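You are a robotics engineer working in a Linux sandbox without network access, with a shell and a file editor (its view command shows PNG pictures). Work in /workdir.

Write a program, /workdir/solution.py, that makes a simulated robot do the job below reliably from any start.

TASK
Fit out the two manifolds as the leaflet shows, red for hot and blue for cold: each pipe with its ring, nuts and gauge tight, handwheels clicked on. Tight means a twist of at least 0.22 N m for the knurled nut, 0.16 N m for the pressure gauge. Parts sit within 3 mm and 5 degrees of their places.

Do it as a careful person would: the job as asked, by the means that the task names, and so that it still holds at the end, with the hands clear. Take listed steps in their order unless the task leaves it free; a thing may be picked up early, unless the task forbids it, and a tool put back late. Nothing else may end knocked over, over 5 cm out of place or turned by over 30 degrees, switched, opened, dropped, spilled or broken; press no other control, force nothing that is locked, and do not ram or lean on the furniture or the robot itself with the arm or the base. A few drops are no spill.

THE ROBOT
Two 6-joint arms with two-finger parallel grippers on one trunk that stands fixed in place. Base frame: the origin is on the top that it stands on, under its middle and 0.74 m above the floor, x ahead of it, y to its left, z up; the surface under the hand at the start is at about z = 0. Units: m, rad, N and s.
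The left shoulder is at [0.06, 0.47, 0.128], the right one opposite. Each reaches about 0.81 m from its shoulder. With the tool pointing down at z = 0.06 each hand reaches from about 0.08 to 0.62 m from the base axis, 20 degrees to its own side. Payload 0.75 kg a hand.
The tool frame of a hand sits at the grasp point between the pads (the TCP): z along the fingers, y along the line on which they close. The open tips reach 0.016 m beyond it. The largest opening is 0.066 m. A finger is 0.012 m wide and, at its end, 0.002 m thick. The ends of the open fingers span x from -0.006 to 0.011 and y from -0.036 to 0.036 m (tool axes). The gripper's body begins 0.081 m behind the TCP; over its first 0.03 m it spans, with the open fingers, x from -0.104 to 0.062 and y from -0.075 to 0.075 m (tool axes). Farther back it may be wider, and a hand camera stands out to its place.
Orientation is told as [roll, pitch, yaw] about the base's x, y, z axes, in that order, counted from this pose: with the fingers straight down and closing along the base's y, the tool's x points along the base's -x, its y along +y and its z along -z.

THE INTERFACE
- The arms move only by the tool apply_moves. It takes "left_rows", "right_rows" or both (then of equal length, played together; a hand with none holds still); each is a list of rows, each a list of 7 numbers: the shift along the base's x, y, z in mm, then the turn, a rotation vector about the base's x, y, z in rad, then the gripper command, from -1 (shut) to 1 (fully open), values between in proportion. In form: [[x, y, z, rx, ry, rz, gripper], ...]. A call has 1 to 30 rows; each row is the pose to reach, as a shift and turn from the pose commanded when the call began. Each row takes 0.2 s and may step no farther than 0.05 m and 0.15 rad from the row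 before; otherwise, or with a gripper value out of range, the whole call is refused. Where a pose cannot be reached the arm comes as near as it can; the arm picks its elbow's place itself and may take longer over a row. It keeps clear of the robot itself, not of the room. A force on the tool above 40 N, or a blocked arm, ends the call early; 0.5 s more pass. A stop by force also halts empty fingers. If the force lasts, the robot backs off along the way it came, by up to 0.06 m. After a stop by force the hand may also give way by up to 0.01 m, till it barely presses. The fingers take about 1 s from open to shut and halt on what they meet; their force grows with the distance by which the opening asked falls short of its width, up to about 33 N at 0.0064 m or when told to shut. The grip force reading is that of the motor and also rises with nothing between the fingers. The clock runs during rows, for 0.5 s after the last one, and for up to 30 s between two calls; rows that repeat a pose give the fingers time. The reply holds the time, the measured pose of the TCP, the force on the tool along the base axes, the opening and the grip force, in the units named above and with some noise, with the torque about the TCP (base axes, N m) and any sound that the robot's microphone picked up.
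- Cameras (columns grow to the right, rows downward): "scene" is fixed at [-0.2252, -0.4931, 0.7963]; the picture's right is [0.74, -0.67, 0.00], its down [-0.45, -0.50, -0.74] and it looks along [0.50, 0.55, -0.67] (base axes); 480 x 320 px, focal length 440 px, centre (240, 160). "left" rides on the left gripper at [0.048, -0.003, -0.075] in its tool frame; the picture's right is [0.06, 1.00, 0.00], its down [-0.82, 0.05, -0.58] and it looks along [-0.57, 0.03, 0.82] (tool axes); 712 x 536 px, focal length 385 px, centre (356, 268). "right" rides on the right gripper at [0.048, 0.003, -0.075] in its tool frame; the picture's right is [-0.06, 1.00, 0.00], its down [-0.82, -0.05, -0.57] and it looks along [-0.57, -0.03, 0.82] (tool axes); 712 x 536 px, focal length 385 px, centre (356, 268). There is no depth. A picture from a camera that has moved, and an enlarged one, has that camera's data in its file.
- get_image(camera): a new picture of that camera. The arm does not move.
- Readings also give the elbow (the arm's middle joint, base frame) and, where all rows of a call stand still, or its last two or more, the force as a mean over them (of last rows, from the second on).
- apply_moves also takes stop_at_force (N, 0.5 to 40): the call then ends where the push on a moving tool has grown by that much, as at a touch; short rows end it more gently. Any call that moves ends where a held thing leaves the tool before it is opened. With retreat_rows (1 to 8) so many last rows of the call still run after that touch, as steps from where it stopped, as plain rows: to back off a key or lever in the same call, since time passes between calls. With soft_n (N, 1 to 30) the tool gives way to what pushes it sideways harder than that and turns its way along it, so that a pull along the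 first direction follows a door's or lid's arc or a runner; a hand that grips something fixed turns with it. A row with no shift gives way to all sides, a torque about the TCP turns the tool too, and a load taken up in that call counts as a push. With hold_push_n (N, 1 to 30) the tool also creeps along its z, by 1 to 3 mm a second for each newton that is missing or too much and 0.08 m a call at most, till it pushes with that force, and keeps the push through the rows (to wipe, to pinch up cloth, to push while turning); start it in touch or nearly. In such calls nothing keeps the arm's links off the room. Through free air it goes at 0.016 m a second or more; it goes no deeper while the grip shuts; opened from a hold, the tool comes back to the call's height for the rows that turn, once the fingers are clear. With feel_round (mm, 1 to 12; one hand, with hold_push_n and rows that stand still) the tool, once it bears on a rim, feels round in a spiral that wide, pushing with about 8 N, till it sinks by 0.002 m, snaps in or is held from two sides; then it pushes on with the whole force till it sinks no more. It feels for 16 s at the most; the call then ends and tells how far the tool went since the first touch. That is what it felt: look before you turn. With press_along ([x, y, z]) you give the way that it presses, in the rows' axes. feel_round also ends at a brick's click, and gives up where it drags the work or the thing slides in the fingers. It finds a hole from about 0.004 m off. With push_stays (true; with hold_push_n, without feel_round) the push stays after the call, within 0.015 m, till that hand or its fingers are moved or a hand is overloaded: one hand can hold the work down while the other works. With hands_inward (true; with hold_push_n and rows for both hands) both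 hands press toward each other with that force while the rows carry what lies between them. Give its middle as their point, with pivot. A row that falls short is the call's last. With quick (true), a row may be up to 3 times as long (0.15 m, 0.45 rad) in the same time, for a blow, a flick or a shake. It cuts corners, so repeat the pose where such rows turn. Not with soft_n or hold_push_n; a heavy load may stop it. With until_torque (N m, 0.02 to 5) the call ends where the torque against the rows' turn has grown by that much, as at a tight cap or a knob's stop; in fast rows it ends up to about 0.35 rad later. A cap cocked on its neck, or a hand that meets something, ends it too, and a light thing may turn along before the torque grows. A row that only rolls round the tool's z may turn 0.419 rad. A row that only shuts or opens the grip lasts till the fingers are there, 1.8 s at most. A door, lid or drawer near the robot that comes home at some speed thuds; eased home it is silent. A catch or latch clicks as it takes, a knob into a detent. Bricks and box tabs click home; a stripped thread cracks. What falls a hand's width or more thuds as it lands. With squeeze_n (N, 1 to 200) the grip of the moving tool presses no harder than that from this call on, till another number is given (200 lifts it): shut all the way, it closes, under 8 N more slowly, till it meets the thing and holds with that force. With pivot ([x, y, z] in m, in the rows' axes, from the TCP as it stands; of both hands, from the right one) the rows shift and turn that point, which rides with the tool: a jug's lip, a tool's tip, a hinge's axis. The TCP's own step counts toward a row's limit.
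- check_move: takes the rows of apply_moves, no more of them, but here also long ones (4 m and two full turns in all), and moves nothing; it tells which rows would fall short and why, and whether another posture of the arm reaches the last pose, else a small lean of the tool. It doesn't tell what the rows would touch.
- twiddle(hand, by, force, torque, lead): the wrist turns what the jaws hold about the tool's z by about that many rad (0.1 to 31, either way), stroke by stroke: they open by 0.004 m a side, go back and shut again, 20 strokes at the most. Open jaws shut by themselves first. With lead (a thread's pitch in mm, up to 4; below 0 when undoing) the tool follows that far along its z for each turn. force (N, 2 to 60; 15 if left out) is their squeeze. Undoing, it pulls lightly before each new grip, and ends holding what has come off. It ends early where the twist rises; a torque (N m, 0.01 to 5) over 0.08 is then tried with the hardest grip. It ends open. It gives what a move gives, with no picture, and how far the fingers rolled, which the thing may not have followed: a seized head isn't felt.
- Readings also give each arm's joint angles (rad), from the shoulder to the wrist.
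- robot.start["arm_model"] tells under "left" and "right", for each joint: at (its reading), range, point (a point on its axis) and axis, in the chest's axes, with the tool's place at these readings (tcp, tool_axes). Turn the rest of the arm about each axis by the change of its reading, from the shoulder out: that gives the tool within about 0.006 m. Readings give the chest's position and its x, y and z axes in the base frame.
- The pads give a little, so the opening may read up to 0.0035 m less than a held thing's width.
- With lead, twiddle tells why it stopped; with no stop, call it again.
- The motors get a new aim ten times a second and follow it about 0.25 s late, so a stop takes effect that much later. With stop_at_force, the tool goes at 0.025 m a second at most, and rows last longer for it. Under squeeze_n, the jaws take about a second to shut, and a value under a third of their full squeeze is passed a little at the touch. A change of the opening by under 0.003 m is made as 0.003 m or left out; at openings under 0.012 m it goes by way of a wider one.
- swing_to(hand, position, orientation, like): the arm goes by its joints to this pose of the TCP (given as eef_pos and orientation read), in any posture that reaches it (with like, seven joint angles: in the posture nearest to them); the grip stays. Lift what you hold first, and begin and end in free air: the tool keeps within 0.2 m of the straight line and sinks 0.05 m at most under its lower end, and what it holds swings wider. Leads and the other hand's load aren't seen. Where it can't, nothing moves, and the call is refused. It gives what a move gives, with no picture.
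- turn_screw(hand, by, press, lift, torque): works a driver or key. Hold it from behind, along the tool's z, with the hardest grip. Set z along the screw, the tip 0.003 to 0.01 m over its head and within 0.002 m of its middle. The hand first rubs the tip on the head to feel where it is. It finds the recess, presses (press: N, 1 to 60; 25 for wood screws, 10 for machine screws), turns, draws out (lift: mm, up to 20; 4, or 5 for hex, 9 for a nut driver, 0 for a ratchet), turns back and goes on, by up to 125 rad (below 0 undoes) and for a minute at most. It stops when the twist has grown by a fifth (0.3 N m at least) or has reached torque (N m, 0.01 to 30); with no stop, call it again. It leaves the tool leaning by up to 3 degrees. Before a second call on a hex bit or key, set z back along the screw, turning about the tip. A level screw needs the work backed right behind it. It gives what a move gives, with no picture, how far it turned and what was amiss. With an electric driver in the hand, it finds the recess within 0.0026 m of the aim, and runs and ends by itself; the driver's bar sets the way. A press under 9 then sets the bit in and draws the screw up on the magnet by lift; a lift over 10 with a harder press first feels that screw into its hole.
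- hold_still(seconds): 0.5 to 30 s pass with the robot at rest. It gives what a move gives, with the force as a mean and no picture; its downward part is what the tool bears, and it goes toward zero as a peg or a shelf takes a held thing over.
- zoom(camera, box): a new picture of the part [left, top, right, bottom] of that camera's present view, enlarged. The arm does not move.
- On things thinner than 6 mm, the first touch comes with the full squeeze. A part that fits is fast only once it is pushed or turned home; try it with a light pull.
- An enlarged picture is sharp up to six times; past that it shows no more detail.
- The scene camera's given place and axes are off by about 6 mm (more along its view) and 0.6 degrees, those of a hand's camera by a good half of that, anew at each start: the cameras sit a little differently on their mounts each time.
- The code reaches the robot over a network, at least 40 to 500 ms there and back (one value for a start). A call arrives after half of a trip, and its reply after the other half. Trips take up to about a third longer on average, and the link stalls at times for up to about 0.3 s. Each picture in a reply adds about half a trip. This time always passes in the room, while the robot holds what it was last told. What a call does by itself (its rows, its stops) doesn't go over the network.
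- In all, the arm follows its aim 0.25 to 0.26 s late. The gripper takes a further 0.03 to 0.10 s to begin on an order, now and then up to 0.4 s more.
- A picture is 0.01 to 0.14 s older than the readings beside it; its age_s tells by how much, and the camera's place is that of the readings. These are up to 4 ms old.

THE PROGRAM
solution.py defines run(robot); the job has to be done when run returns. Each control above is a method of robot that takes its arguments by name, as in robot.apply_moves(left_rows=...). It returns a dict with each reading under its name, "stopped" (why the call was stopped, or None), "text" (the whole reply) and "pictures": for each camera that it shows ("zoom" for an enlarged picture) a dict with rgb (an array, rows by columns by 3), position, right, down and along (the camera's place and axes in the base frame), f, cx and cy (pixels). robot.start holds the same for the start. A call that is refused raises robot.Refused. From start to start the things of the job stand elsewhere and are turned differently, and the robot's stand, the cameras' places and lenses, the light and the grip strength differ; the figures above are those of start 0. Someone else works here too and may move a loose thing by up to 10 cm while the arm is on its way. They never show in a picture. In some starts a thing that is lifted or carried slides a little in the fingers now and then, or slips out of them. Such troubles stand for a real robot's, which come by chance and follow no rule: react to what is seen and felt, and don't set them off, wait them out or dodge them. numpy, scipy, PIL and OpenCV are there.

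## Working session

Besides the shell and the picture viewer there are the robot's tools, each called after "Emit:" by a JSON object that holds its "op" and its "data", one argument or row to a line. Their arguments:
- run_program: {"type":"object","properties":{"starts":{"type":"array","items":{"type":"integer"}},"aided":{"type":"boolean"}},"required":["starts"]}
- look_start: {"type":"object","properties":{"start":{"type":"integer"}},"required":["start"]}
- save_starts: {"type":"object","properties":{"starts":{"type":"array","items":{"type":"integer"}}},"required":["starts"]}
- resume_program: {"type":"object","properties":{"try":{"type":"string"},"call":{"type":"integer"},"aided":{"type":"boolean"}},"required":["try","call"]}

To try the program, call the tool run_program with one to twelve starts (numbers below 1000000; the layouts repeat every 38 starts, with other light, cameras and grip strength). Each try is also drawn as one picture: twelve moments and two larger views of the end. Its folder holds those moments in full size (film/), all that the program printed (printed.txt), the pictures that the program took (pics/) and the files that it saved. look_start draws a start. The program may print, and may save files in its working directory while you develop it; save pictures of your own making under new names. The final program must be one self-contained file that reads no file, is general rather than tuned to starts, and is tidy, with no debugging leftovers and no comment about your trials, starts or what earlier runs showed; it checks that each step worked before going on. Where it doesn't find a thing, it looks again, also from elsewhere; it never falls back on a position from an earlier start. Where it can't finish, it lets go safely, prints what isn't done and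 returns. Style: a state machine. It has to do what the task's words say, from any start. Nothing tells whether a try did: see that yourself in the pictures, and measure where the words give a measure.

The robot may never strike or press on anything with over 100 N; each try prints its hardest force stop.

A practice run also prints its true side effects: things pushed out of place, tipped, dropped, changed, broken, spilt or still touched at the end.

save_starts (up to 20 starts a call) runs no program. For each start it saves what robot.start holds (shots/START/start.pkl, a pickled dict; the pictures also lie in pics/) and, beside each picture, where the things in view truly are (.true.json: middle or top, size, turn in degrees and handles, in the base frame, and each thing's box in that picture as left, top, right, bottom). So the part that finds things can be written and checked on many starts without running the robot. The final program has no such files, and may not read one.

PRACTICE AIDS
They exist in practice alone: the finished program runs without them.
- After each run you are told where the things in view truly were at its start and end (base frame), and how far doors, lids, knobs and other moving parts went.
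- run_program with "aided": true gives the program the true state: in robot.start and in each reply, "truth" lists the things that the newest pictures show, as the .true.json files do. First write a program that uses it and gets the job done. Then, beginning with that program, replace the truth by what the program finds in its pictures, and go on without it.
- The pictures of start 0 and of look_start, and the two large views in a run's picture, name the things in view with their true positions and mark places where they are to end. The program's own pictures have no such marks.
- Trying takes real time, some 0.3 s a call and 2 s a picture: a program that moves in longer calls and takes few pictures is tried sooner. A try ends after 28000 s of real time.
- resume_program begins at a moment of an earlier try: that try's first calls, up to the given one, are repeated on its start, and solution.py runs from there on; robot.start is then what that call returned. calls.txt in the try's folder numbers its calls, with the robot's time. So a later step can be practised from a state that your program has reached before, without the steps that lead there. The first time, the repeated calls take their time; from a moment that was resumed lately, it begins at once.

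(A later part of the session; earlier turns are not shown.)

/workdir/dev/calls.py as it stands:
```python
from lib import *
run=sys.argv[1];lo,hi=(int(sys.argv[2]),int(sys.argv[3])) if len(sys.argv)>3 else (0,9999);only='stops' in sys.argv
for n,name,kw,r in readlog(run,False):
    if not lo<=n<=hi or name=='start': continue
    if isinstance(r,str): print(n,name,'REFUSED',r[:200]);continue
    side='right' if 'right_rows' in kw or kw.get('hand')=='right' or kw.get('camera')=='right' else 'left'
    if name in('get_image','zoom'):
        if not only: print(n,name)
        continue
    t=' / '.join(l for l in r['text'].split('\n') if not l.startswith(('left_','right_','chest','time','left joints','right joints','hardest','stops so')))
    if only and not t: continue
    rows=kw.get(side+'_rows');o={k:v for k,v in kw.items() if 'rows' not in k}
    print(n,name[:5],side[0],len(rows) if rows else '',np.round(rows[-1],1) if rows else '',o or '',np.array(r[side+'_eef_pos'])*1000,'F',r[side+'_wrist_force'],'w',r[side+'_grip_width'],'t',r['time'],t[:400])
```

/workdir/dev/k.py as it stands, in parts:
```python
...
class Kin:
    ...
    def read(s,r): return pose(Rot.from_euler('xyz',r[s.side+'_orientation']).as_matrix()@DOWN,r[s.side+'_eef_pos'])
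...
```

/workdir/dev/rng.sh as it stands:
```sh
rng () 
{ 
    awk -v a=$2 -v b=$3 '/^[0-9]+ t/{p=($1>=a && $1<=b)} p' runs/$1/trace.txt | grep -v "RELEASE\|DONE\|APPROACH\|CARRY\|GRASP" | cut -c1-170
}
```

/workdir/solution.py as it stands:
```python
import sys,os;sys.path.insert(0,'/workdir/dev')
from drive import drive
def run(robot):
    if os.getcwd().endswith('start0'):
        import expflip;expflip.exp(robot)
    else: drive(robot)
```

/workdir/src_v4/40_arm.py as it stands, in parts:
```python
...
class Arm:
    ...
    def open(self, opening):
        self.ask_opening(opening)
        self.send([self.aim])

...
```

Emit:
{"op": "run_program", "data": {
  "starts": [0,27,29,32,33,20,5,9,14,3],
  "aided": true
}}

```text
start 0: the program ran to its end; ended at 1362 s after 697 calls; force stops 1, the hardest at 40 N; side effects: none; picture: runs/031_start0/film.png
truly, at the start (base frame, m): pipe stub middle [0.265, 0.315, 0.044], turned -90.0 degrees; copper ring middle [0.214, 0.367, 0.005], turned -176.0 degrees; pipe stub middle [0.385, 0.315, 0.044], turned -90.0 degrees; copper ring middle [0.262, 0.271, 0.005], turned -174.0 degrees; pipe stub middle [0.445, 0.315, 0.044], turned -90.0 degrees; copper ring middle [0.099, 0.284, 0.005], turned 104.0 degrees; pipe stub middle [0.325, 0.315, 0.044], turned -90.0 degrees; copper ring middle [0.499, 0.126, 0.005], turned -166.0 degrees; knurled nut middle [0.114, -0.122, 0.013], turned -5.0 degrees; knurled nut middle [0.409, -0.127, 0.013], turned -133.0 degrees; knurled nut middle [0.167, -0.053, 0.013], turned -20.0 degrees; knurled nut middle [0.494, -0.293, 0.013], turned 101.0 degrees; valve handwheel middle [0.143, 0.104, 0.01], turned 97.0 degrees; valve handwheel middle [0.451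, 0.021, 0.01], turned -101.0 degrees; pressure gauge middle [0.312, -0.114, 0.019], turned 99.0 degrees; subpanel cover middle [0.403, -0.46, 0.016], turned -180.0 degrees
truly, at the end (base frame, m): 
Not done: nut on the cold manifold
Not done: red handwheel on the hot manifold
t 1361.8 calls 697 left 0 undone 2 90:grasp:: the force on the tool passed its limit a|326:carry>set_down|406:carry>set_down|479:choose>search|485:choose>search|489:choose>search|493:choose>search|497:choose>search|501:choose>search|505:choose>search|509:choose>search|513:choose>search|517:choose>search|521:choose>search|525:choose>search|529:choose>search|531:approach>search|621:carry>set_down|624:set_down:the arm fell short|626:carry>set_down|630:set_down>carry|630:carry>set_down

start 27: the program ran to its end; ended at 1157 s after 612 calls; force stops 0; side effects: none; picture: runs/031_start27/film.png
truly, at the start (base frame, m): pipe stub middle [0.265, 0.465, 0.044], turned -90.0 degrees; copper ring middle [0.138, 0.319, 0.005], turned -165.0 degrees; pipe stub middle [0.385, 0.465, 0.044], turned -90.0 degrees; copper ring middle [0.321, 0.42, 0.005], turned -176.0 degrees; pipe stub middle [0.445, 0.465, 0.044], turned -90.0 degrees; pipe stub middle [0.325, 0.465, 0.044], turned -90.0 degrees; copper ring middle [0.461, 0.364, 0.005], turned -76.0 degrees; knurled nut middle [0.3, -0.006, 0.013], turned 123.0 degrees; knurled nut middle [0.499, 0.158, 0.013], turned -28.0 degrees; knurled nut middle [0.481, 0.091, 0.013], turned 3.0 degrees; knurled nut middle [0.577, -0.072, 0.013], turned 49.0 degrees; valve handwheel middle [0.387, -0.047, 0.01], turned -64.0 degrees; valve handwheel middle [0.437, -0.135, 0.01], turned -40.0 degrees; pressure gauge middle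 [0.221, 0.104, 0.031], turned 97.0 degrees; subpanel cover middle [0.403, -0.31, 0.016], turned -180.0 degrees; cable entry middle [0.225, -0.26, 0.017], turned -90.0 degrees
truly, at the end (base frame, m): pipe stub middle [0.361, 0.205, 0.1], turned -134.0 degrees; pipe stub middle [0.362, 0.27, 0.1], turned -151.0 degrees; pipe stub middle [0.269, 0.27, 0.1], turned -149.0 degrees; pipe stub middle [0.269, 0.205, 0.1], turned -134.0 degrees; knurled nut middle [0.361, 0.205, 0.082], turned 149.0 degrees; knurled nut middle [0.269, 0.205, 0.082], turned 23.0 degrees; knurled nut middle [0.361, 0.27, 0.082], turned -49.0 degrees; knurled nut middle [0.269, 0.27, 0.082], turned 12.0 degrees; valve handwheel middle [0.361, 0.34, 0.09], turned -64.0 degrees; valve handwheel middle [0.269, 0.34, 0.09], turned -25.0 degrees; pressure gauge middle [0.269, 0.125, 0.087], turned -149.0 degrees; subpanel cover middle [0.403, -0.31, 0.016], turned -180.0 degrees; cable entry middle [0.225, -0.26, 0.017], turned -90.0 degrees; cable entry middle [0.225, -0.19, 0.017], turned -90.0 degrees; leaflet middle [0.654, -0.58, 0.133], turned -90.0 degrees; leaflet middle [0.654, 0.23, 0.133], turned -90.0 degrees
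t 1157.0 calls 612 left 0 undone 0 424:carry>set_down

start 29: the program ran to its end; ended at 972 s after 621 calls; force stops 0; side effects: none; picture: runs/031_start29/film.png
truly, at the start (base frame, m): pipe stub middle [0.265, 0.365, 0.044], turned -90.0 degrees; copper ring middle [0.488, 0.293, 0.005], turned 49.0 degrees; pipe stub middle [0.385, 0.365, 0.044], turned -90.0 degrees; copper ring middle [0.132, 0.257, 0.005], turned -29.0 degrees; pipe stub middle [0.445, 0.365, 0.044], turned -90.0 degrees; copper ring middle [0.188, 0.475, 0.005], turned -142.0 degrees; pipe stub middle [0.325, 0.365, 0.044], turned -90.0 degrees; copper ring middle [0.433, 0.517, 0.005], turned -2.0 degrees; knurled nut middle [0.382, -0.053, 0.013], turned 88.0 degrees; knurled nut middle [0.149, 0.128, 0.013], turned 151.0 degrees; knurled nut middle [0.486, 0.064, 0.013], turned -75.0 degrees; knurled nut middle [0.233, -0.067, 0.013], turned -147.0 degrees; valve handwheel middle [0.386, -0.169, 0.01], turned -40.0 degrees; valve handwheel middle [0.251, -0.194, 0.01], turned -164.0 degrees; pressure gauge middle [0.465, -0.025, 0.019], turned -40.0 degrees; subpanel cover middle [0.403, -0.41, 0.016], turned -180.0 degrees
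truly, at the end (base frame, m): pipe stub middle [0.361, 0.105, 0.1], turned -105.0 degrees; pipe stub middle [0.361, 0.17, 0.1], turned -134.0 degrees; pipe stub middle [0.269, 0.105, 0.1], turned -133.0 degrees; pipe stub middle [0.269, 0.17, 0.1], turned -150.0 degrees; knurled nut middle [0.269, 0.17, 0.082], turned 97.0 degrees; knurled nut middle [0.361, 0.105, 0.082], turned -125.0 degrees; knurled nut middle [0.269, 0.105, 0.082], turned 97.0 degrees; knurled nut middle [0.361, 0.17, 0.082], turned 148.0 degrees; valve handwheel middle [0.361, 0.24, 0.09], turned -42.0 degrees; valve handwheel middle [0.269, 0.24, 0.09], turned -134.0 degrees; pressure gauge middle [0.269, 0.025, 0.087], turned 46.0 degrees; subpanel cover middle [0.403, -0.41, 0.016], turned -180.0 degrees; breaker schedule card middle [0.622, -0.355, 0.059], turned -90.0 degrees
t 972.5 calls 621 left 0 undone 0 457:tighten:it is not tight

start 32: the program ran to its end; ended at 1162 s after 613 calls; force stops 0; side effects: none; picture: runs/031_start32/film.png
truly, at the start (base frame, m): pipe stub middle [0.265, 0.365, 0.044], turned -90.0 degrees; copper ring middle [0.14, 0.362, 0.005], turned -146.0 degrees; pipe stub middle [0.385, 0.365, 0.044], turned -90.0 degrees; copper ring middle [0.324, 0.535, 0.005], turned 70.0 degrees; pipe stub middle [0.445, 0.365, 0.044], turned -90.0 degrees; copper ring middle [0.484, 0.521, 0.005], turned 173.0 degrees; pipe stub middle [0.325, 0.365, 0.044], turned -90.0 degrees; copper ring middle [0.507, 0.16, 0.005], turned -46.0 degrees; knurled nut middle [0.199, -0.052, 0.013], turned 68.0 degrees; knurled nut middle [0.353, -0.216, 0.013], turned -50.0 degrees; knurled nut middle [0.136, -0.14, 0.013], turned -5.0 degrees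; knurled nut middle [0.441, -0.231, 0.013], turned -45.0 degrees; valve handwheel middle [0.148, 0.161, 0.01], turned -57.0 degrees; valve handwheel middle [0.307, -0.065, 0.01], turned 50.0 degrees; pressure gauge middle [0.443, -0.092, 0.019], turned 41.0 degrees; subpanel cover middle [0.403, -0.41, 0.016], turned -180.0 degrees
truly, at the end (base frame, m): pipe stub middle [0.361, 0.106, 0.1], turned -120.0 degrees; pipe stub middle [0.361, 0.17, 0.1], turned -135.0 degrees; pipe stub middle [0.269, 0.105, 0.1], turned -134.0 degrees; pipe stub middle [0.269, 0.17, 0.1], turned -136.0 degrees; knurled nut middle [0.361, 0.105, 0.082], turned 166.0 degrees; knurled nut middle [0.269, 0.105, 0.082], turned -54.0 degrees; knurled nut middle [0.361, 0.17, 0.082], turned -11.0 degrees; knurled nut middle [0.269, 0.17, 0.082], turned -36.0 degrees; valve handwheel middle [0.361, 0.24, 0.09], turned 63.0 degrees; valve handwheel middle [0.269, 0.24, 0.09], turned 65.0 degrees; pressure gauge middle [0.269, 0.025, 0.087], turned 75.0 degrees; subpanel cover middle [0.403, -0.41, 0.016], turned -180.0 degrees; breaker schedule card middle [0.622, -0.355, 0.059], turned -90.0 degrees; leaflet middle [0.654, -0.68, 0.133], turned -90.0 degrees
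t 1161.9 calls 613 left 0 undone 0 319:carry>set_down|394:carry>set_down|403:approach>search

start 33: the program ran to its end; ended at 1217 s after 647 calls; force stops 0; side effects: none; picture: runs/031_start33/film.png
truly, at the start (base frame, m): pipe stub middle [0.265, 0.365, 0.044], turned -90.0 degrees; copper ring middle [0.487, 0.255, 0.005], turned 0.0 degrees; pipe stub middle [0.385, 0.365, 0.044], turned -90.0 degrees; copper ring middle [0.16, 0.319, 0.005], turned -73.0 degrees; pipe stub middle [0.445, 0.365, 0.044], turned -90.0 degrees; copper ring middle [0.28, 0.425, 0.005], turned 137.0 degrees; pipe stub middle [0.325, 0.365, 0.044], turned -90.0 degrees; copper ring middle [0.548, 0.449, 0.005], turned -70.0 degrees; knurled nut middle [0.068, 0.055, 0.013], turned 15.0 degrees; knurled nut middle [0.378, -0.167, 0.013], turned -175.0 degrees; knurled nut middle [0.175, -0.089, 0.013], turned -13.0 degrees; knurled nut middle [0.487, 0.028, 0.013], turned 135.0 degrees; valve handwheel middle [0.481, 0.193, 0.01], turned 52.0 degrees; valve handwheel middle [0.359, -0.096, 0.01], turned -178.0 degrees; pressure gauge middle [0.496, -0.176, 0.019], turned -153.0 degrees; subpanel cover middle [0.403, -0.41, 0.016], turned -180.0 degrees
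truly, at the end (base frame, m): pipe stub middle [0.361, 0.105, 0.1], turned -105.0 degrees; pipe stub middle [0.361, 0.17, 0.1], turned -137.0 degrees; pipe stub middle [0.269, 0.105, 0.1], turned -134.0 degrees; pipe stub middle [0.269, 0.17, 0.1], turned -135.0 degrees; knurled nut middle [0.269, 0.105, 0.082], turned 68.0 degrees; knurled nut middle [0.269, 0.17, 0.082], turned -77.0 degrees; knurled nut middle [0.361, 0.105, 0.082], turned 71.0 degrees; knurled nut middle [0.361, 0.17, 0.082], turned 38.0 degrees; valve handwheel middle [0.361, 0.24, 0.09], turned 82.0 degrees; valve handwheel middle [0.269, 0.24, 0.09], turned -163.0 degrees; pressure gauge middle [0.269, 0.025, 0.087], turned 171.0 degrees; subpanel cover middle [0.403, -0.41, 0.016], turned -180.0 degrees; cable entry middle [0.225, -0.29, 0.017], turned -90.0 degrees; breaker schedule card middle [0.622, -0.355, 0.059], turned -90.0 degrees
t 1216.9 calls 647 left 0 undone 0 447:carry>set_down|575:carry>set_down

start 20: the program ran to its end; ended at 1253 s after 653 calls; force stops 0; side effects: none; picture: runs/031_start20/film.png
truly, at the start (base frame, m): pipe stub middle [0.265, 0.365, 0.044], turned -90.0 degrees; copper ring middle [0.513, 0.138, 0.005], turned -16.0 degrees; pipe stub middle [0.385, 0.365, 0.044], turned -90.0 degrees; copper ring middle [0.174, 0.287, 0.005], turned 70.0 degrees; pipe stub middle [0.445, 0.365, 0.044], turned -90.0 degrees; copper ring middle [0.479, 0.444, 0.005], turned -31.0 degrees; pipe stub middle [0.325, 0.365, 0.044], turned -90.0 degrees; copper ring middle [0.503, 0.266, 0.005], turned 10.0 degrees; knurled nut middle [0.335, -0.072, 0.013], turned 111.0 degrees; knurled nut middle [0.408, -0.089, 0.013], turned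 -65.0 degrees; knurled nut middle [0.168, -0.201, 0.013], turned -155.0 degrees; knurled nut middle [0.08, 0.048, 0.013], turned 9.0 degrees; valve handwheel middle [0.198, -0.071, 0.01], turned 11.0 degrees; valve handwheel middle [0.585, -0.144, 0.01], turned -118.0 degrees; pressure gauge middle [0.509, -0.067, 0.019], turned 16.0 degrees; cable entry middle [0.225, -0.36, 0.017], turned -90.0 degrees
truly, at the end (base frame, m): pipe stub middle [0.361, 0.17, 0.1], turned -141.0 degrees; pipe stub middle [0.361, 0.106, 0.1], turned -119.0 degrees; pipe stub middle [0.269, 0.17, 0.1], turned -136.0 degrees; pipe stub middle [0.269, 0.105, 0.1], turned -135.0 degrees; knurled nut middle [0.361, 0.105, 0.082], turned -170.0 degrees; knurled nut middle [0.269, 0.105, 0.082], turned -41.0 degrees; knurled nut middle [0.269, 0.17, 0.082], turned 168.0 degrees; knurled nut middle [0.361, 0.17, 0.082], turned -43.0 degrees; valve handwheel middle [0.361, 0.24, 0.09], turned -4.0 degrees; valve handwheel middle [0.269, 0.24, 0.09], turned -22.0 degrees; pressure gauge middle [0.269, 0.025, 0.087], turned 140.0 degrees; subpanel cover middle [0.403, -0.41, 0.016], turned -180.0 degrees; cable entry middle [0.225, -0.36, 0.017], turned -90.0 degrees; cable entry middle [0.225, -0.29, 0.017], turned -90.0 degrees; breaker schedule card middle [0.622, -0.355, 0.059], turned -90.0 degrees
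t 1253.3 calls 653 left 0 undone 0 331:screw:: the held thing left the tool; the comman|435:aim:): the held thing left the tool; the comma|544:carry>set_down|584:carry>set_down

start 5: the program ran to its end; ended at 954 s after 553 calls; force stops 0; side effects: none; picture: runs/031_start5/film.png
truly, at the start (base frame, m): pipe stub middle [0.265, 0.465, 0.044], turned -90.0 degrees; copper ring middle [0.612, 0.457, 0.005], turned 78.0 degrees; pipe stub middle [0.385, 0.465, 0.044], turned -90.0 degrees; copper ring middle [0.477, 0.343, 0.005], turned -64.0 degrees; pipe stub middle [0.445, 0.465, 0.044], turned -90.0 degrees; copper ring middle [0.309, 0.591, 0.005], turned 80.0 degrees; pipe stub middle [0.325, 0.465, 0.044], turned -90.0 degrees; copper ring middle [0.348, 0.637, 0.005], turned -135.0 degrees; knurled nut middle [0.288, 0.033, 0.013], turned -104.0 degrees; knurled nut middle [0.095, -0.035, 0.013], turned -66.0 degrees; knurled nut middle [0.577, -0.082, 0.013], turned 0.0 degrees; knurled nut middle [0.142, 0.17, 0.013], turned 178.0 degrees; valve handwheel middle [0.065, 0.102, 0.01], turned -104.0 degrees; valve handwheel middle [0.287, -0.08, 0.01], turned -30.0 degrees; pressure gauge middle [0.433, -0.127, 0.019], turned 7.0 degrees; subpanel cover middle [0.403, -0.31, 0.016], turned -180.0 degrees
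truly, at the end (base frame, m): pipe stub middle [0.361, 0.27, 0.1], turned -150.0 degrees; pipe stub middle [0.361, 0.205, 0.1], turned -137.0 degrees; pipe stub middle [0.269, 0.205, 0.1], turned -135.0 degrees; pipe stub middle [0.269, 0.269, 0.1], turned -151.0 degrees; knurled nut middle [0.361, 0.27, 0.082], turned -157.0 degrees; knurled nut middle [0.269, 0.205, 0.082], turned 139.0 degrees; knurled nut middle [0.269, 0.27, 0.082], turned -52.0 degrees; knurled nut middle [0.361, 0.205, 0.082], turned -55.0 degrees; valve handwheel middle [0.361, 0.34, 0.09], turned -103.0 degrees; valve handwheel middle [0.269, 0.34, 0.09], turned 1.0 degrees; pressure gauge middle [0.269, 0.125, 0.087], turned 68.0 degrees; subpanel cover middle [0.403, -0.31, 0.016], turned -180.0 degrees; cable entry middle [0.225, -0.26, 0.017], turned -90.0 degrees; cable entry middle [0.225, -0.19, 0.017], turned -90.0 degrees; leaflet middle [0.654, -0.58, 0.133], turned -90.0 degrees; breaker schedule card middle [0.622, -0.255, 0.059], turned -90.0 degrees
t 954.0 calls 553 left 0 undone 0 379:carry>set_down

start 9: the program ran to its end; ended at 950 s after 578 calls; force stops 0; side effects: none; picture: runs/031_start9/film.png
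truly, at the start (base frame, m): pipe stub middle [0.265, 0.365, 0.044], turned -90.0 degrees; copper ring middle [0.448, 0.433, 0.005], turned -172.0 degrees; pipe stub middle [0.385, 0.365, 0.044], turned -90.0 degrees; copper ring middle [0.471, 0.147, 0.005], turned -111.0 degrees; pipe stub middle [0.445, 0.365, 0.044], turned -90.0 degrees; pipe stub middle [0.325, 0.365, 0.044], turned -90.0 degrees; copper ring middle [0.369, 0.528, 0.005], turned -120.0 degrees; knurled nut middle [0.287, -0.075, 0.013], turned 25.0 degrees; knurled nut middle [0.57, -0.186, 0.013], turned -43.0 degrees; knurled nut middle [0.156, 0.147, 0.013], turned 105.0 degrees; knurled nut middle [0.148, -0.111, 0.013], turned 16.0 degrees; valve handwheel middle [0.392, -0.082, 0.01], turned 68.0 degrees; valve handwheel middle [0.154, 0.083, 0.01], turned 156.0 degrees; pressure gauge middle [0.377, -0.223, 0.019], turned -8.0 degrees; leaflet middle [0.626, 0.112, 0.133], turned -86.0 degrees; cable entry middle [0.225, -0.29, 0.017], turned -90.0 degrees
truly, at the end (base frame, m): pipe stub middle [0.361, 0.105, 0.1], turned -106.0 degrees; pipe stub middle [0.361, 0.17, 0.1], turned -135.0 degrees; pipe stub middle [0.269, 0.105, 0.1], turned -135.0 degrees; pipe stub middle [0.269, 0.17, 0.1], turned -135.0 degrees; knurled nut middle [0.269, 0.105, 0.082], turned 105.0 degrees; knurled nut middle [0.269, 0.17, 0.082], turned 8.0 degrees; knurled nut middle [0.361, 0.105, 0.082], turned -112.0 degrees; knurled nut middle [0.361, 0.17, 0.082], turned -38.0 degrees; valve handwheel middle [0.361, 0.24, 0.09], turned 38.0 degrees; valve handwheel middle [0.269, 0.24, 0.09], turned 141.0 degrees; pressure gauge middle [0.269, 0.025, 0.087], turned 50.0 degrees; subpanel cover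 middle [0.403, -0.41, 0.016], turned -180.0 degrees; cable entry middle [0.225, -0.36, 0.017], turned -90.0 degrees; cable entry middle [0.225, -0.29, 0.017], turned -90.0 degrees; breaker schedule card middle [0.622, -0.355, 0.059], turned -90.0 degrees
t 949.6 calls 578 left 0 undone 0 385:carry>set_down|503:carry>set_down

start 14: the program ran to its end; ended at 1288 s after 637 calls; force stops 0; side effects: none; picture: runs/031_start14/film.png
truly, at the start (base frame, m): pipe stub middle [0.265, 0.365, 0.044], turned -90.0 degrees; copper ring middle [0.193, 0.116, 0.005], turned -29.0 degrees; pipe stub middle [0.385, 0.365, 0.044], turned -90.0 degrees; copper ring middle [0.125, 0.294, 0.005], turned 104.0 degrees; pipe stub middle [0.445, 0.365, 0.044], turned -90.0 degrees; copper ring middle [0.453, 0.254, 0.005], turned -32.0 degrees; pipe stub middle [0.325, 0.365, 0.044], turned -90.0 degrees; copper ring middle [0.41, 0.485, 0.005], turned -162.0 degrees; knurled nut middle [0.247, -0.207, 0.013], turned -94.0 degrees; knurled nut middle [0.39, -0.175, 0.013], turned -152.0 degrees; knurled nut middle [0.418, -0.056, 0.013], turned 172.0 degrees; knurled nut middle [0.179, -0.086, 0.013], turned -169.0 degrees; valve handwheel middle [0.488, 0.023, 0.01], turned -61.0 degrees; valve handwheel middle [0.589, -0.144, 0.01], turned 17.0 degrees; pressure gauge middle [0.423, 0.153, 0.019], turned -152.0 degrees; subpanel cover middle [0.403, -0.41, 0.016], turned -180.0 degrees
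truly, at the end (base frame, m): pipe stub middle [0.361, 0.105, 0.1], turned -120.0 degrees; pipe stub middle [0.361, 0.17, 0.1], turned -136.0 degrees; pipe stub middle [0.269, 0.105, 0.1], turned -137.0 degrees; pipe stub middle [0.269, 0.17, 0.1], turned -135.0 degrees; knurled nut middle [0.269, 0.105, 0.082], turned -60.0 degrees; knurled nut middle [0.269, 0.17, 0.082], turned -100.0 degrees; knurled nut middle [0.361, 0.17, 0.082], turned 118.0 degrees; knurled nut middle [0.361, 0.105, 0.082], turned -87.0 degrees; valve handwheel middle [0.361, 0.24, 0.09], turned -92.0 degrees; valve handwheel middle [0.269, 0.24, 0.09], turned -158.0 degrees; pressure gauge middle [0.269, 0.025, 0.087], turned 113.0 degrees; subpanel cover middle [0.403, -0.41, 0.016], turned -180.0 degrees; cable entry middle [0.225, -0.29, 0.017], turned -90.0 degrees; breaker schedule card middle [0.622, -0.355, 0.059], turned -90.0 degrees
t 1287.8 calls 637 left 0 undone 0 111:approach>search|431:carry>set_down|535:carry>set_down

start 3: the program ran to its end; ended at 1204 s after 705 calls; force stops 0; side effects: none; picture: runs/031_start3/film.png
truly, at the start (base frame, m): pipe stub middle [0.265, 0.315, 0.044], turned -90.0 degrees; copper ring middle [0.493, 0.488, 0.005], turned -6.0 degrees; pipe stub middle [0.385, 0.315, 0.044], turned -90.0 degrees; copper ring middle [0.44, 0.143, 0.005], turned -88.0 degrees; pipe stub middle [0.445, 0.315, 0.044], turned -90.0 degrees; copper ring middle [0.234, 0.425, 0.005], turned 79.0 degrees; pipe stub middle [0.325, 0.315, 0.044], turned -90.0 degrees; copper ring middle [0.486, 0.03, 0.005], turned -68.0 degrees; knurled nut middle [0.257, -0.12, 0.013], turned 165.0 degrees; knurled nut middle [0.119, -0.149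, 0.013], turned -10.0 degrees; knurled nut middle [0.235, -0.276, 0.013], turned -104.0 degrees; knurled nut middle [0.479, -0.04, 0.013], turned 43.0 degrees; valve handwheel middle [0.124, 0.094, 0.01], turned 47.0 degrees; valve handwheel middle [0.161, -0.272, 0.01], turned 142.0 degrees; pressure gauge middle [0.332, -0.161, 0.019], turned -64.0 degrees; subpanel cover middle [0.403, -0.46, 0.016], turned -180.0 degrees
truly, at the end (base frame, m): pipe stub middle [0.361, 0.055, 0.1], turned -119.0 degrees; pipe stub middle [0.361, 0.12, 0.1], turned -119.0 degrees; pipe stub middle [0.269, 0.055, 0.1], turned -136.0 degrees; pipe stub middle [0.269, 0.12, 0.1], turned -121.0 degrees; knurled nut middle [0.361, 0.12, 0.082], turned -173.0 degrees; knurled nut middle [0.361, 0.055, 0.082], turned 92.0 degrees; knurled nut middle [0.269, 0.055, 0.082], turned -85.0 degrees; knurled nut middle [0.269, 0.12, 0.082], turned -2.0 degrees; valve handwheel middle [0.361, 0.19, 0.09], turned 62.0 degrees; valve handwheel middle [0.269, 0.19, 0.09], turned -158.0 degrees; pressure gauge middle [0.269, -0.025, 0.087], turned 3.0 degrees; subpanel cover middle [0.403, -0.46, 0.016], turned -180.0 degrees; breaker schedule card middle [0.622, -0.405, 0.059], turned -90.0 degrees
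t 1204.2 calls 705 left 0 undone 0 237:insert:the part did not go in|242:aim>carry|242:carry>set_down|315:carry>set_down|387:carry>set_down|589:carry>set_down|626:carry>set_down
```

```bash
cd /workdir
mkdir -p build; cat > build.sh <<'E'
#!/bin/bash
# concatenates src/ into build/solution.py
cd /workdir; python - <<'P'
import glob
open('build/solution.py','w').write('\n\n\n'.join(open(f).read().strip('\n') for f in sorted(glob.glob('src/[0-8]*.py')))+'\n')
P
wc -l build/solution.py
E
chmod +x build.sh; ./build.sh; . dev/rng.sh; rng 031_start20 318 350 | cut -c1-130; echo ...; rng 031_start20 426 462| cut -c1-130; echo ==29; rng 031_start29 415 480| cut -c1-200; echo ==3; rng 031_start3 208 262| cut -c1-130; echo ==0; grep -n "HOVER\|HELD\|SHOT" runs/031_start0/trace.txt; cd dev; python calls.py 031_start20 326 333 | cut -c1-260;python calls.py 031_start20 433 438 | cut -c1-300
```

```text
1859 build/solution.py
335 t659 CHECK l 
   examine 337 nut s 0.65 moved [0.9 0.2 -3.1] T-me [-0.9 -0.1 -2.4] tilt 0
337 t662 SCREW l 
   stroke to -2.40 w 0.0316 off [-0.1 -0.9 98.5]
346 t679 TIGHTEN l 
...
   miss [-0.5 -0.0 -0.1] w 0.0316 hold [2.8 0.0 9.4]
434 t835 AIM l 
   !! HALT 435 stopped in row 11 (left hand): the held thing left the tool; the commanded pose is now the measured one
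438 t842 SEARCH l 
   found nut [163.9 -195.6 12.5] lean 0.0 s 0.85
443 t854 CHOOSE r nut on the cold manifold
   left [163.9 -195.6 12.5] tilt 0.60 q [-1.4 0.9 1.0 0.1 0.7 -0.2] crowd 0.1
   examine 446 nut s 0.74 moved [0.4 0.3 2.6] T-me [0.7 -0.2 -2.1] tilt 0
   miss [-1.3 0.6 -0.3] w 0.0319 hold [3.6 -0.0 9.7]
449 t870 AIM l 
   hold 451 share 0.88 shift [1.1 0.1 -0.6] turn 0.2 T-me [-0.4 -0.6 -0.4] tilt 0
   entry [-0.1 0.2 0.1] slack [0.1 -0.1 0.2] tilt 0.60 q5 1.4
451 t876 INSERT l 
   foot [-0.3 0.3 0.9] F 12.7
==29
418 t675 SCREW l 
   stroke to -1.33 w 0.035 off [-9.4 -0.2 97.6]
424 t684 TIGHTEN l 
 0.11 0.01 0.04 0.14 0.04 0.11 0.11 0.09 0.07 0.08 0.03 0.04 0.10 0.05 0.12 0.09 0.08 0.06   !! HALT 457 it is not tight
460 t720 SCREW l 
   stroke to 2.70 w 0.0315 off [-0.3 -0.0 97.5]
   stroke to 2.70 w 0.0325 off [-0.4 0.2 96.9]
   stroke to 1.56 w 0.0324 off [-0.2 -0.2 97.1]
   stroke to 2.71 w 0.0322 off [-0.2 -0.0 96.9]
   stroke to -1.88 w 0.0317 off [-0.2 -0.2 97.2]
==3
208 t346 CHOOSE l nut on the hot manifold
   left [124.7 -150.8 12.5] tilt 0.40 q [-1.4 0.8 1.0 -0.2 0.9 0.5] crowd 0.1
   examine 210 nut s 0.84 moved [-0.7 0.8 -0.0] T-me [-0.6 -0.8 0.5] tilt 0
   miss [-1.7 -0.2 -1.2] w 0.0319 hold [4.4 0.0 10.4]
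216 t359 AIM l 
   hold 219 share 0.89 shift [1.2 -0.1 -0.5] turn 0.5 T-me [1.0 1.1 -0.8] tilt 0
   entry [-0.4 0.5 -0.1] slack [0.5 0.1 -0.1] tilt 0.41 q5 -1.7
219 t368 INSERT l 
   !! HALT 237 the part did not go in
239 t392 AIM l 
   hold 242 share 0.92 shift [0.2 0.1 -0.7] turn 7.4 T-me [0.4 -1.6 -1.3] tilt 7
242 t400 SET_DOWN l 
   hold 244 share 0.91 shift [-0.0 -0.1 0.1] turn 0.3 T-me [0.1 -1.9 -0.5] tilt 1
248 t410 CHOOSE l nut on the hot manifold
   left [165.8 14.7 12.5] tilt 0.00 q [-1.3 0.5 1.5 -0.0 1.1 0.2] crowd 0.2
   examine 250 nut s 0.93 moved [0.2 -1.8 -0.0] T-me [-0.3 -0.8 0.5] tilt 0
   miss [0.7 0.5 -1.9] w 0.0316 hold [2.8 -0.0 10.9]
253 t419 AIM l 
   hold 256 share 0.86 shift [0.1 -0.0 -0.7] turn 0.2 T-me [0.3 0.8 -0.2] tilt 0
   entry [0.0 -0.1 0.3] slack [-0.1 -0.1 0.1] tilt 0.01 q5 -2.2
256 t427 INSERT l 
   foot [0.1 -0.2 1.2] F 16.8
==0
20:HOVER 34
23:HELD 40
24:SHOT 46 nut 1.5707963267948966 [162.0 186.0 16.5] T-me [-0.9 -2.8 0.5] tilt 90
25:SHOT 48 nut 1.5707963267948966 [162.0 186.0 16.5] T-me [-0.9 -2.9 0.5] tilt 90
26:SHOT 50 nut 1.5707963267948966 [162.0 186.0 16.5] T-me [-0.8 -2.9 0.5] tilt 90
27:HOVER 52
30:HELD 57
31:SHOT 63 nut 3.141592653589793 [162.0 186.0 12.5] T-me [2.1 -3.1 0.5] tilt 180
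32:SHOT 65 nut 3.141592653589793 [162.0 186.0 12.5] T-me [2.1 -3.1 0.5] tilt 180
33:SHOT 67 nut 3.141592653589793 [162.0 186.0 12.5] T-me [2.2 -3.1 0.5] tilt 180
34:HOVER 69
37:HELD 76
38:SHOT 82 red handwheel 1.5707963267948966 [159.0 90.0 22.0] T-me [-17.1 14.2 -12.0] tilt 0
39:SHOT 84 red handwheel 1.5707963267948966 [159.0 90.0 22.0] T-me [-17.1 14.1 -12.0] tilt 0
40:SHOT 87 red handwheel 1.5707963267948966 [159.0 90.0 22.0] T-me [-17.1 14.0 -12.0] tilt 0
41:HOVER 89
326 apply l 1 [ 0.3  0.2  0.6 -0.  -0.  -0.   0.3]  [361.  175.7  99.3] F [-2.5, 2.2, -4.3] w 0.0446 t 626.0 
327 apply l 1 [ 0.  0.  0.  0.  0.  0. -1.] {'squeeze_n': 14} [360.5 175.   99.6] F [-2.4, 2.2, -0.4] w 0.0316 t 628.2 
328 apply l 29 [ 0.   0.   0.  -0.1 -0.1 -2.3 -1. ] {'until_torque': 0.12} [359.9 175.8  99. ] F [-1.6, 0.9, -0.6] w 0.0316 t 639.5 
329 apply l 29 [ 0.   0.   0.  -0.1 -0.1 -2.3 -1. ] {'until_torque': 0.12} [368.  180.3  99.4] F [2.9, 3.4, -0.5] w 0.0298 t 647.4 
330 apply l 11 [ 0.   0.   0.  -0.  -0.  -0.8 -1. ] {'until_torque': 0.12} [375.3 171.9 104.3] F [24.9, -18.1, -2.3] w 0.0183 t 652.4 
331 apply l 1 [14.6 -3.5  5.5 -0.  -0.   0.  -1. ]  [377.5 170.3 105.5] F [0.7, -0.5, 0.1] w 0.0071 t 653.7 stopped in row 1 (left hand): the held thing left the tool; the commanded pose is now the measured one
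332 apply l 1 [ 0.  0.  0.  0.  0.  0. -1.]  [377.6 170.4 105.7] F [-3.7, 3.6, -0.8] w 0.0065 t 654.7 
333 apply l 1 [ 0.   0.   0.   0.   0.   0.  -0.4]  [377.6 170.4 105.7] F [-3.9, 2.7, -1.5] w 0.0183 t 655.8 
433 apply l 1 [ 2.1 -0.5 12.8 -0.  -0.   0.   0.4]  [ 178.9 -187.2   21.5] F [2.7, -16.5, -0.2] w 0.0477 t 833.5 
434 apply l 1 [ 0.  0.  0.  0.  0.  0. -1.] {'squeeze_n': 200} [ 178.9 -187.1   21.4] F [2.8, -14.3, -0.7] w 0.0316 t 834.7 
435 apply l 25 [103.5 351.9 134.9   0.    0.    0.3  -1. ]  [ 170.5 -157.5  212. ] F [1.0, -4.2, 1.3] w 0.0 t 838.1 heard: thud / stopped in row 11 (left hand): the held thing left the tool; the commanded pose is now the measured one
436 apply l 1 [ 0.  0.  0.  0.  0.  0. -1.]  [ 170.5 -157.5  211.9] F [1.3, -3.8, 2.1] w 0.0 t 839.1 
437 apply l 6 [-5.  23.1 48.   0.  -0.  -0.  -1. ]  [ 166.3 -138.5  247.1] F [2.8, -17.0, 4.3] w 0.0 t 841.0 
438 swing l   {'hand': 'left', 'position': [0.16534552270964106, -0.133786738430431, 0.27016439090945776], 'orientation': [-0.09283555816774935, -0.564053995305658, -1.2412223460243612], 'like': [1.395, 0.653, 0.0, 0.616, 0.014, 1.339, 0.126]} [ 166.3 -137.8  245.8] F [2.5, -12.5, 2.2] w 0.0 t 842.0
```

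```bash
cd /workdir; cat build.sh; wc -l src/*
```

```text
#!/bin/bash
# concatenates src/ into build/solution.py
cd /workdir; python - <<'P'
import glob
open('build/solution.py','w').write('\n\n\n'.join(open(f).read().strip('\n') for f in sorted(glob.glob('src/[0-8]*.py')))+'\n')
P
wc -l build/solution.py
  100 src/10_geometry.py
  238 src/20_vision.py
   92 src/30_fixture.py
  104 src/35_parts.py
  288 src/40_arm.py
  101 src/50_survey.py
  210 src/55_table.py
  219 src/60_plan.py
  507 src/70_job.py
 1859 total
```

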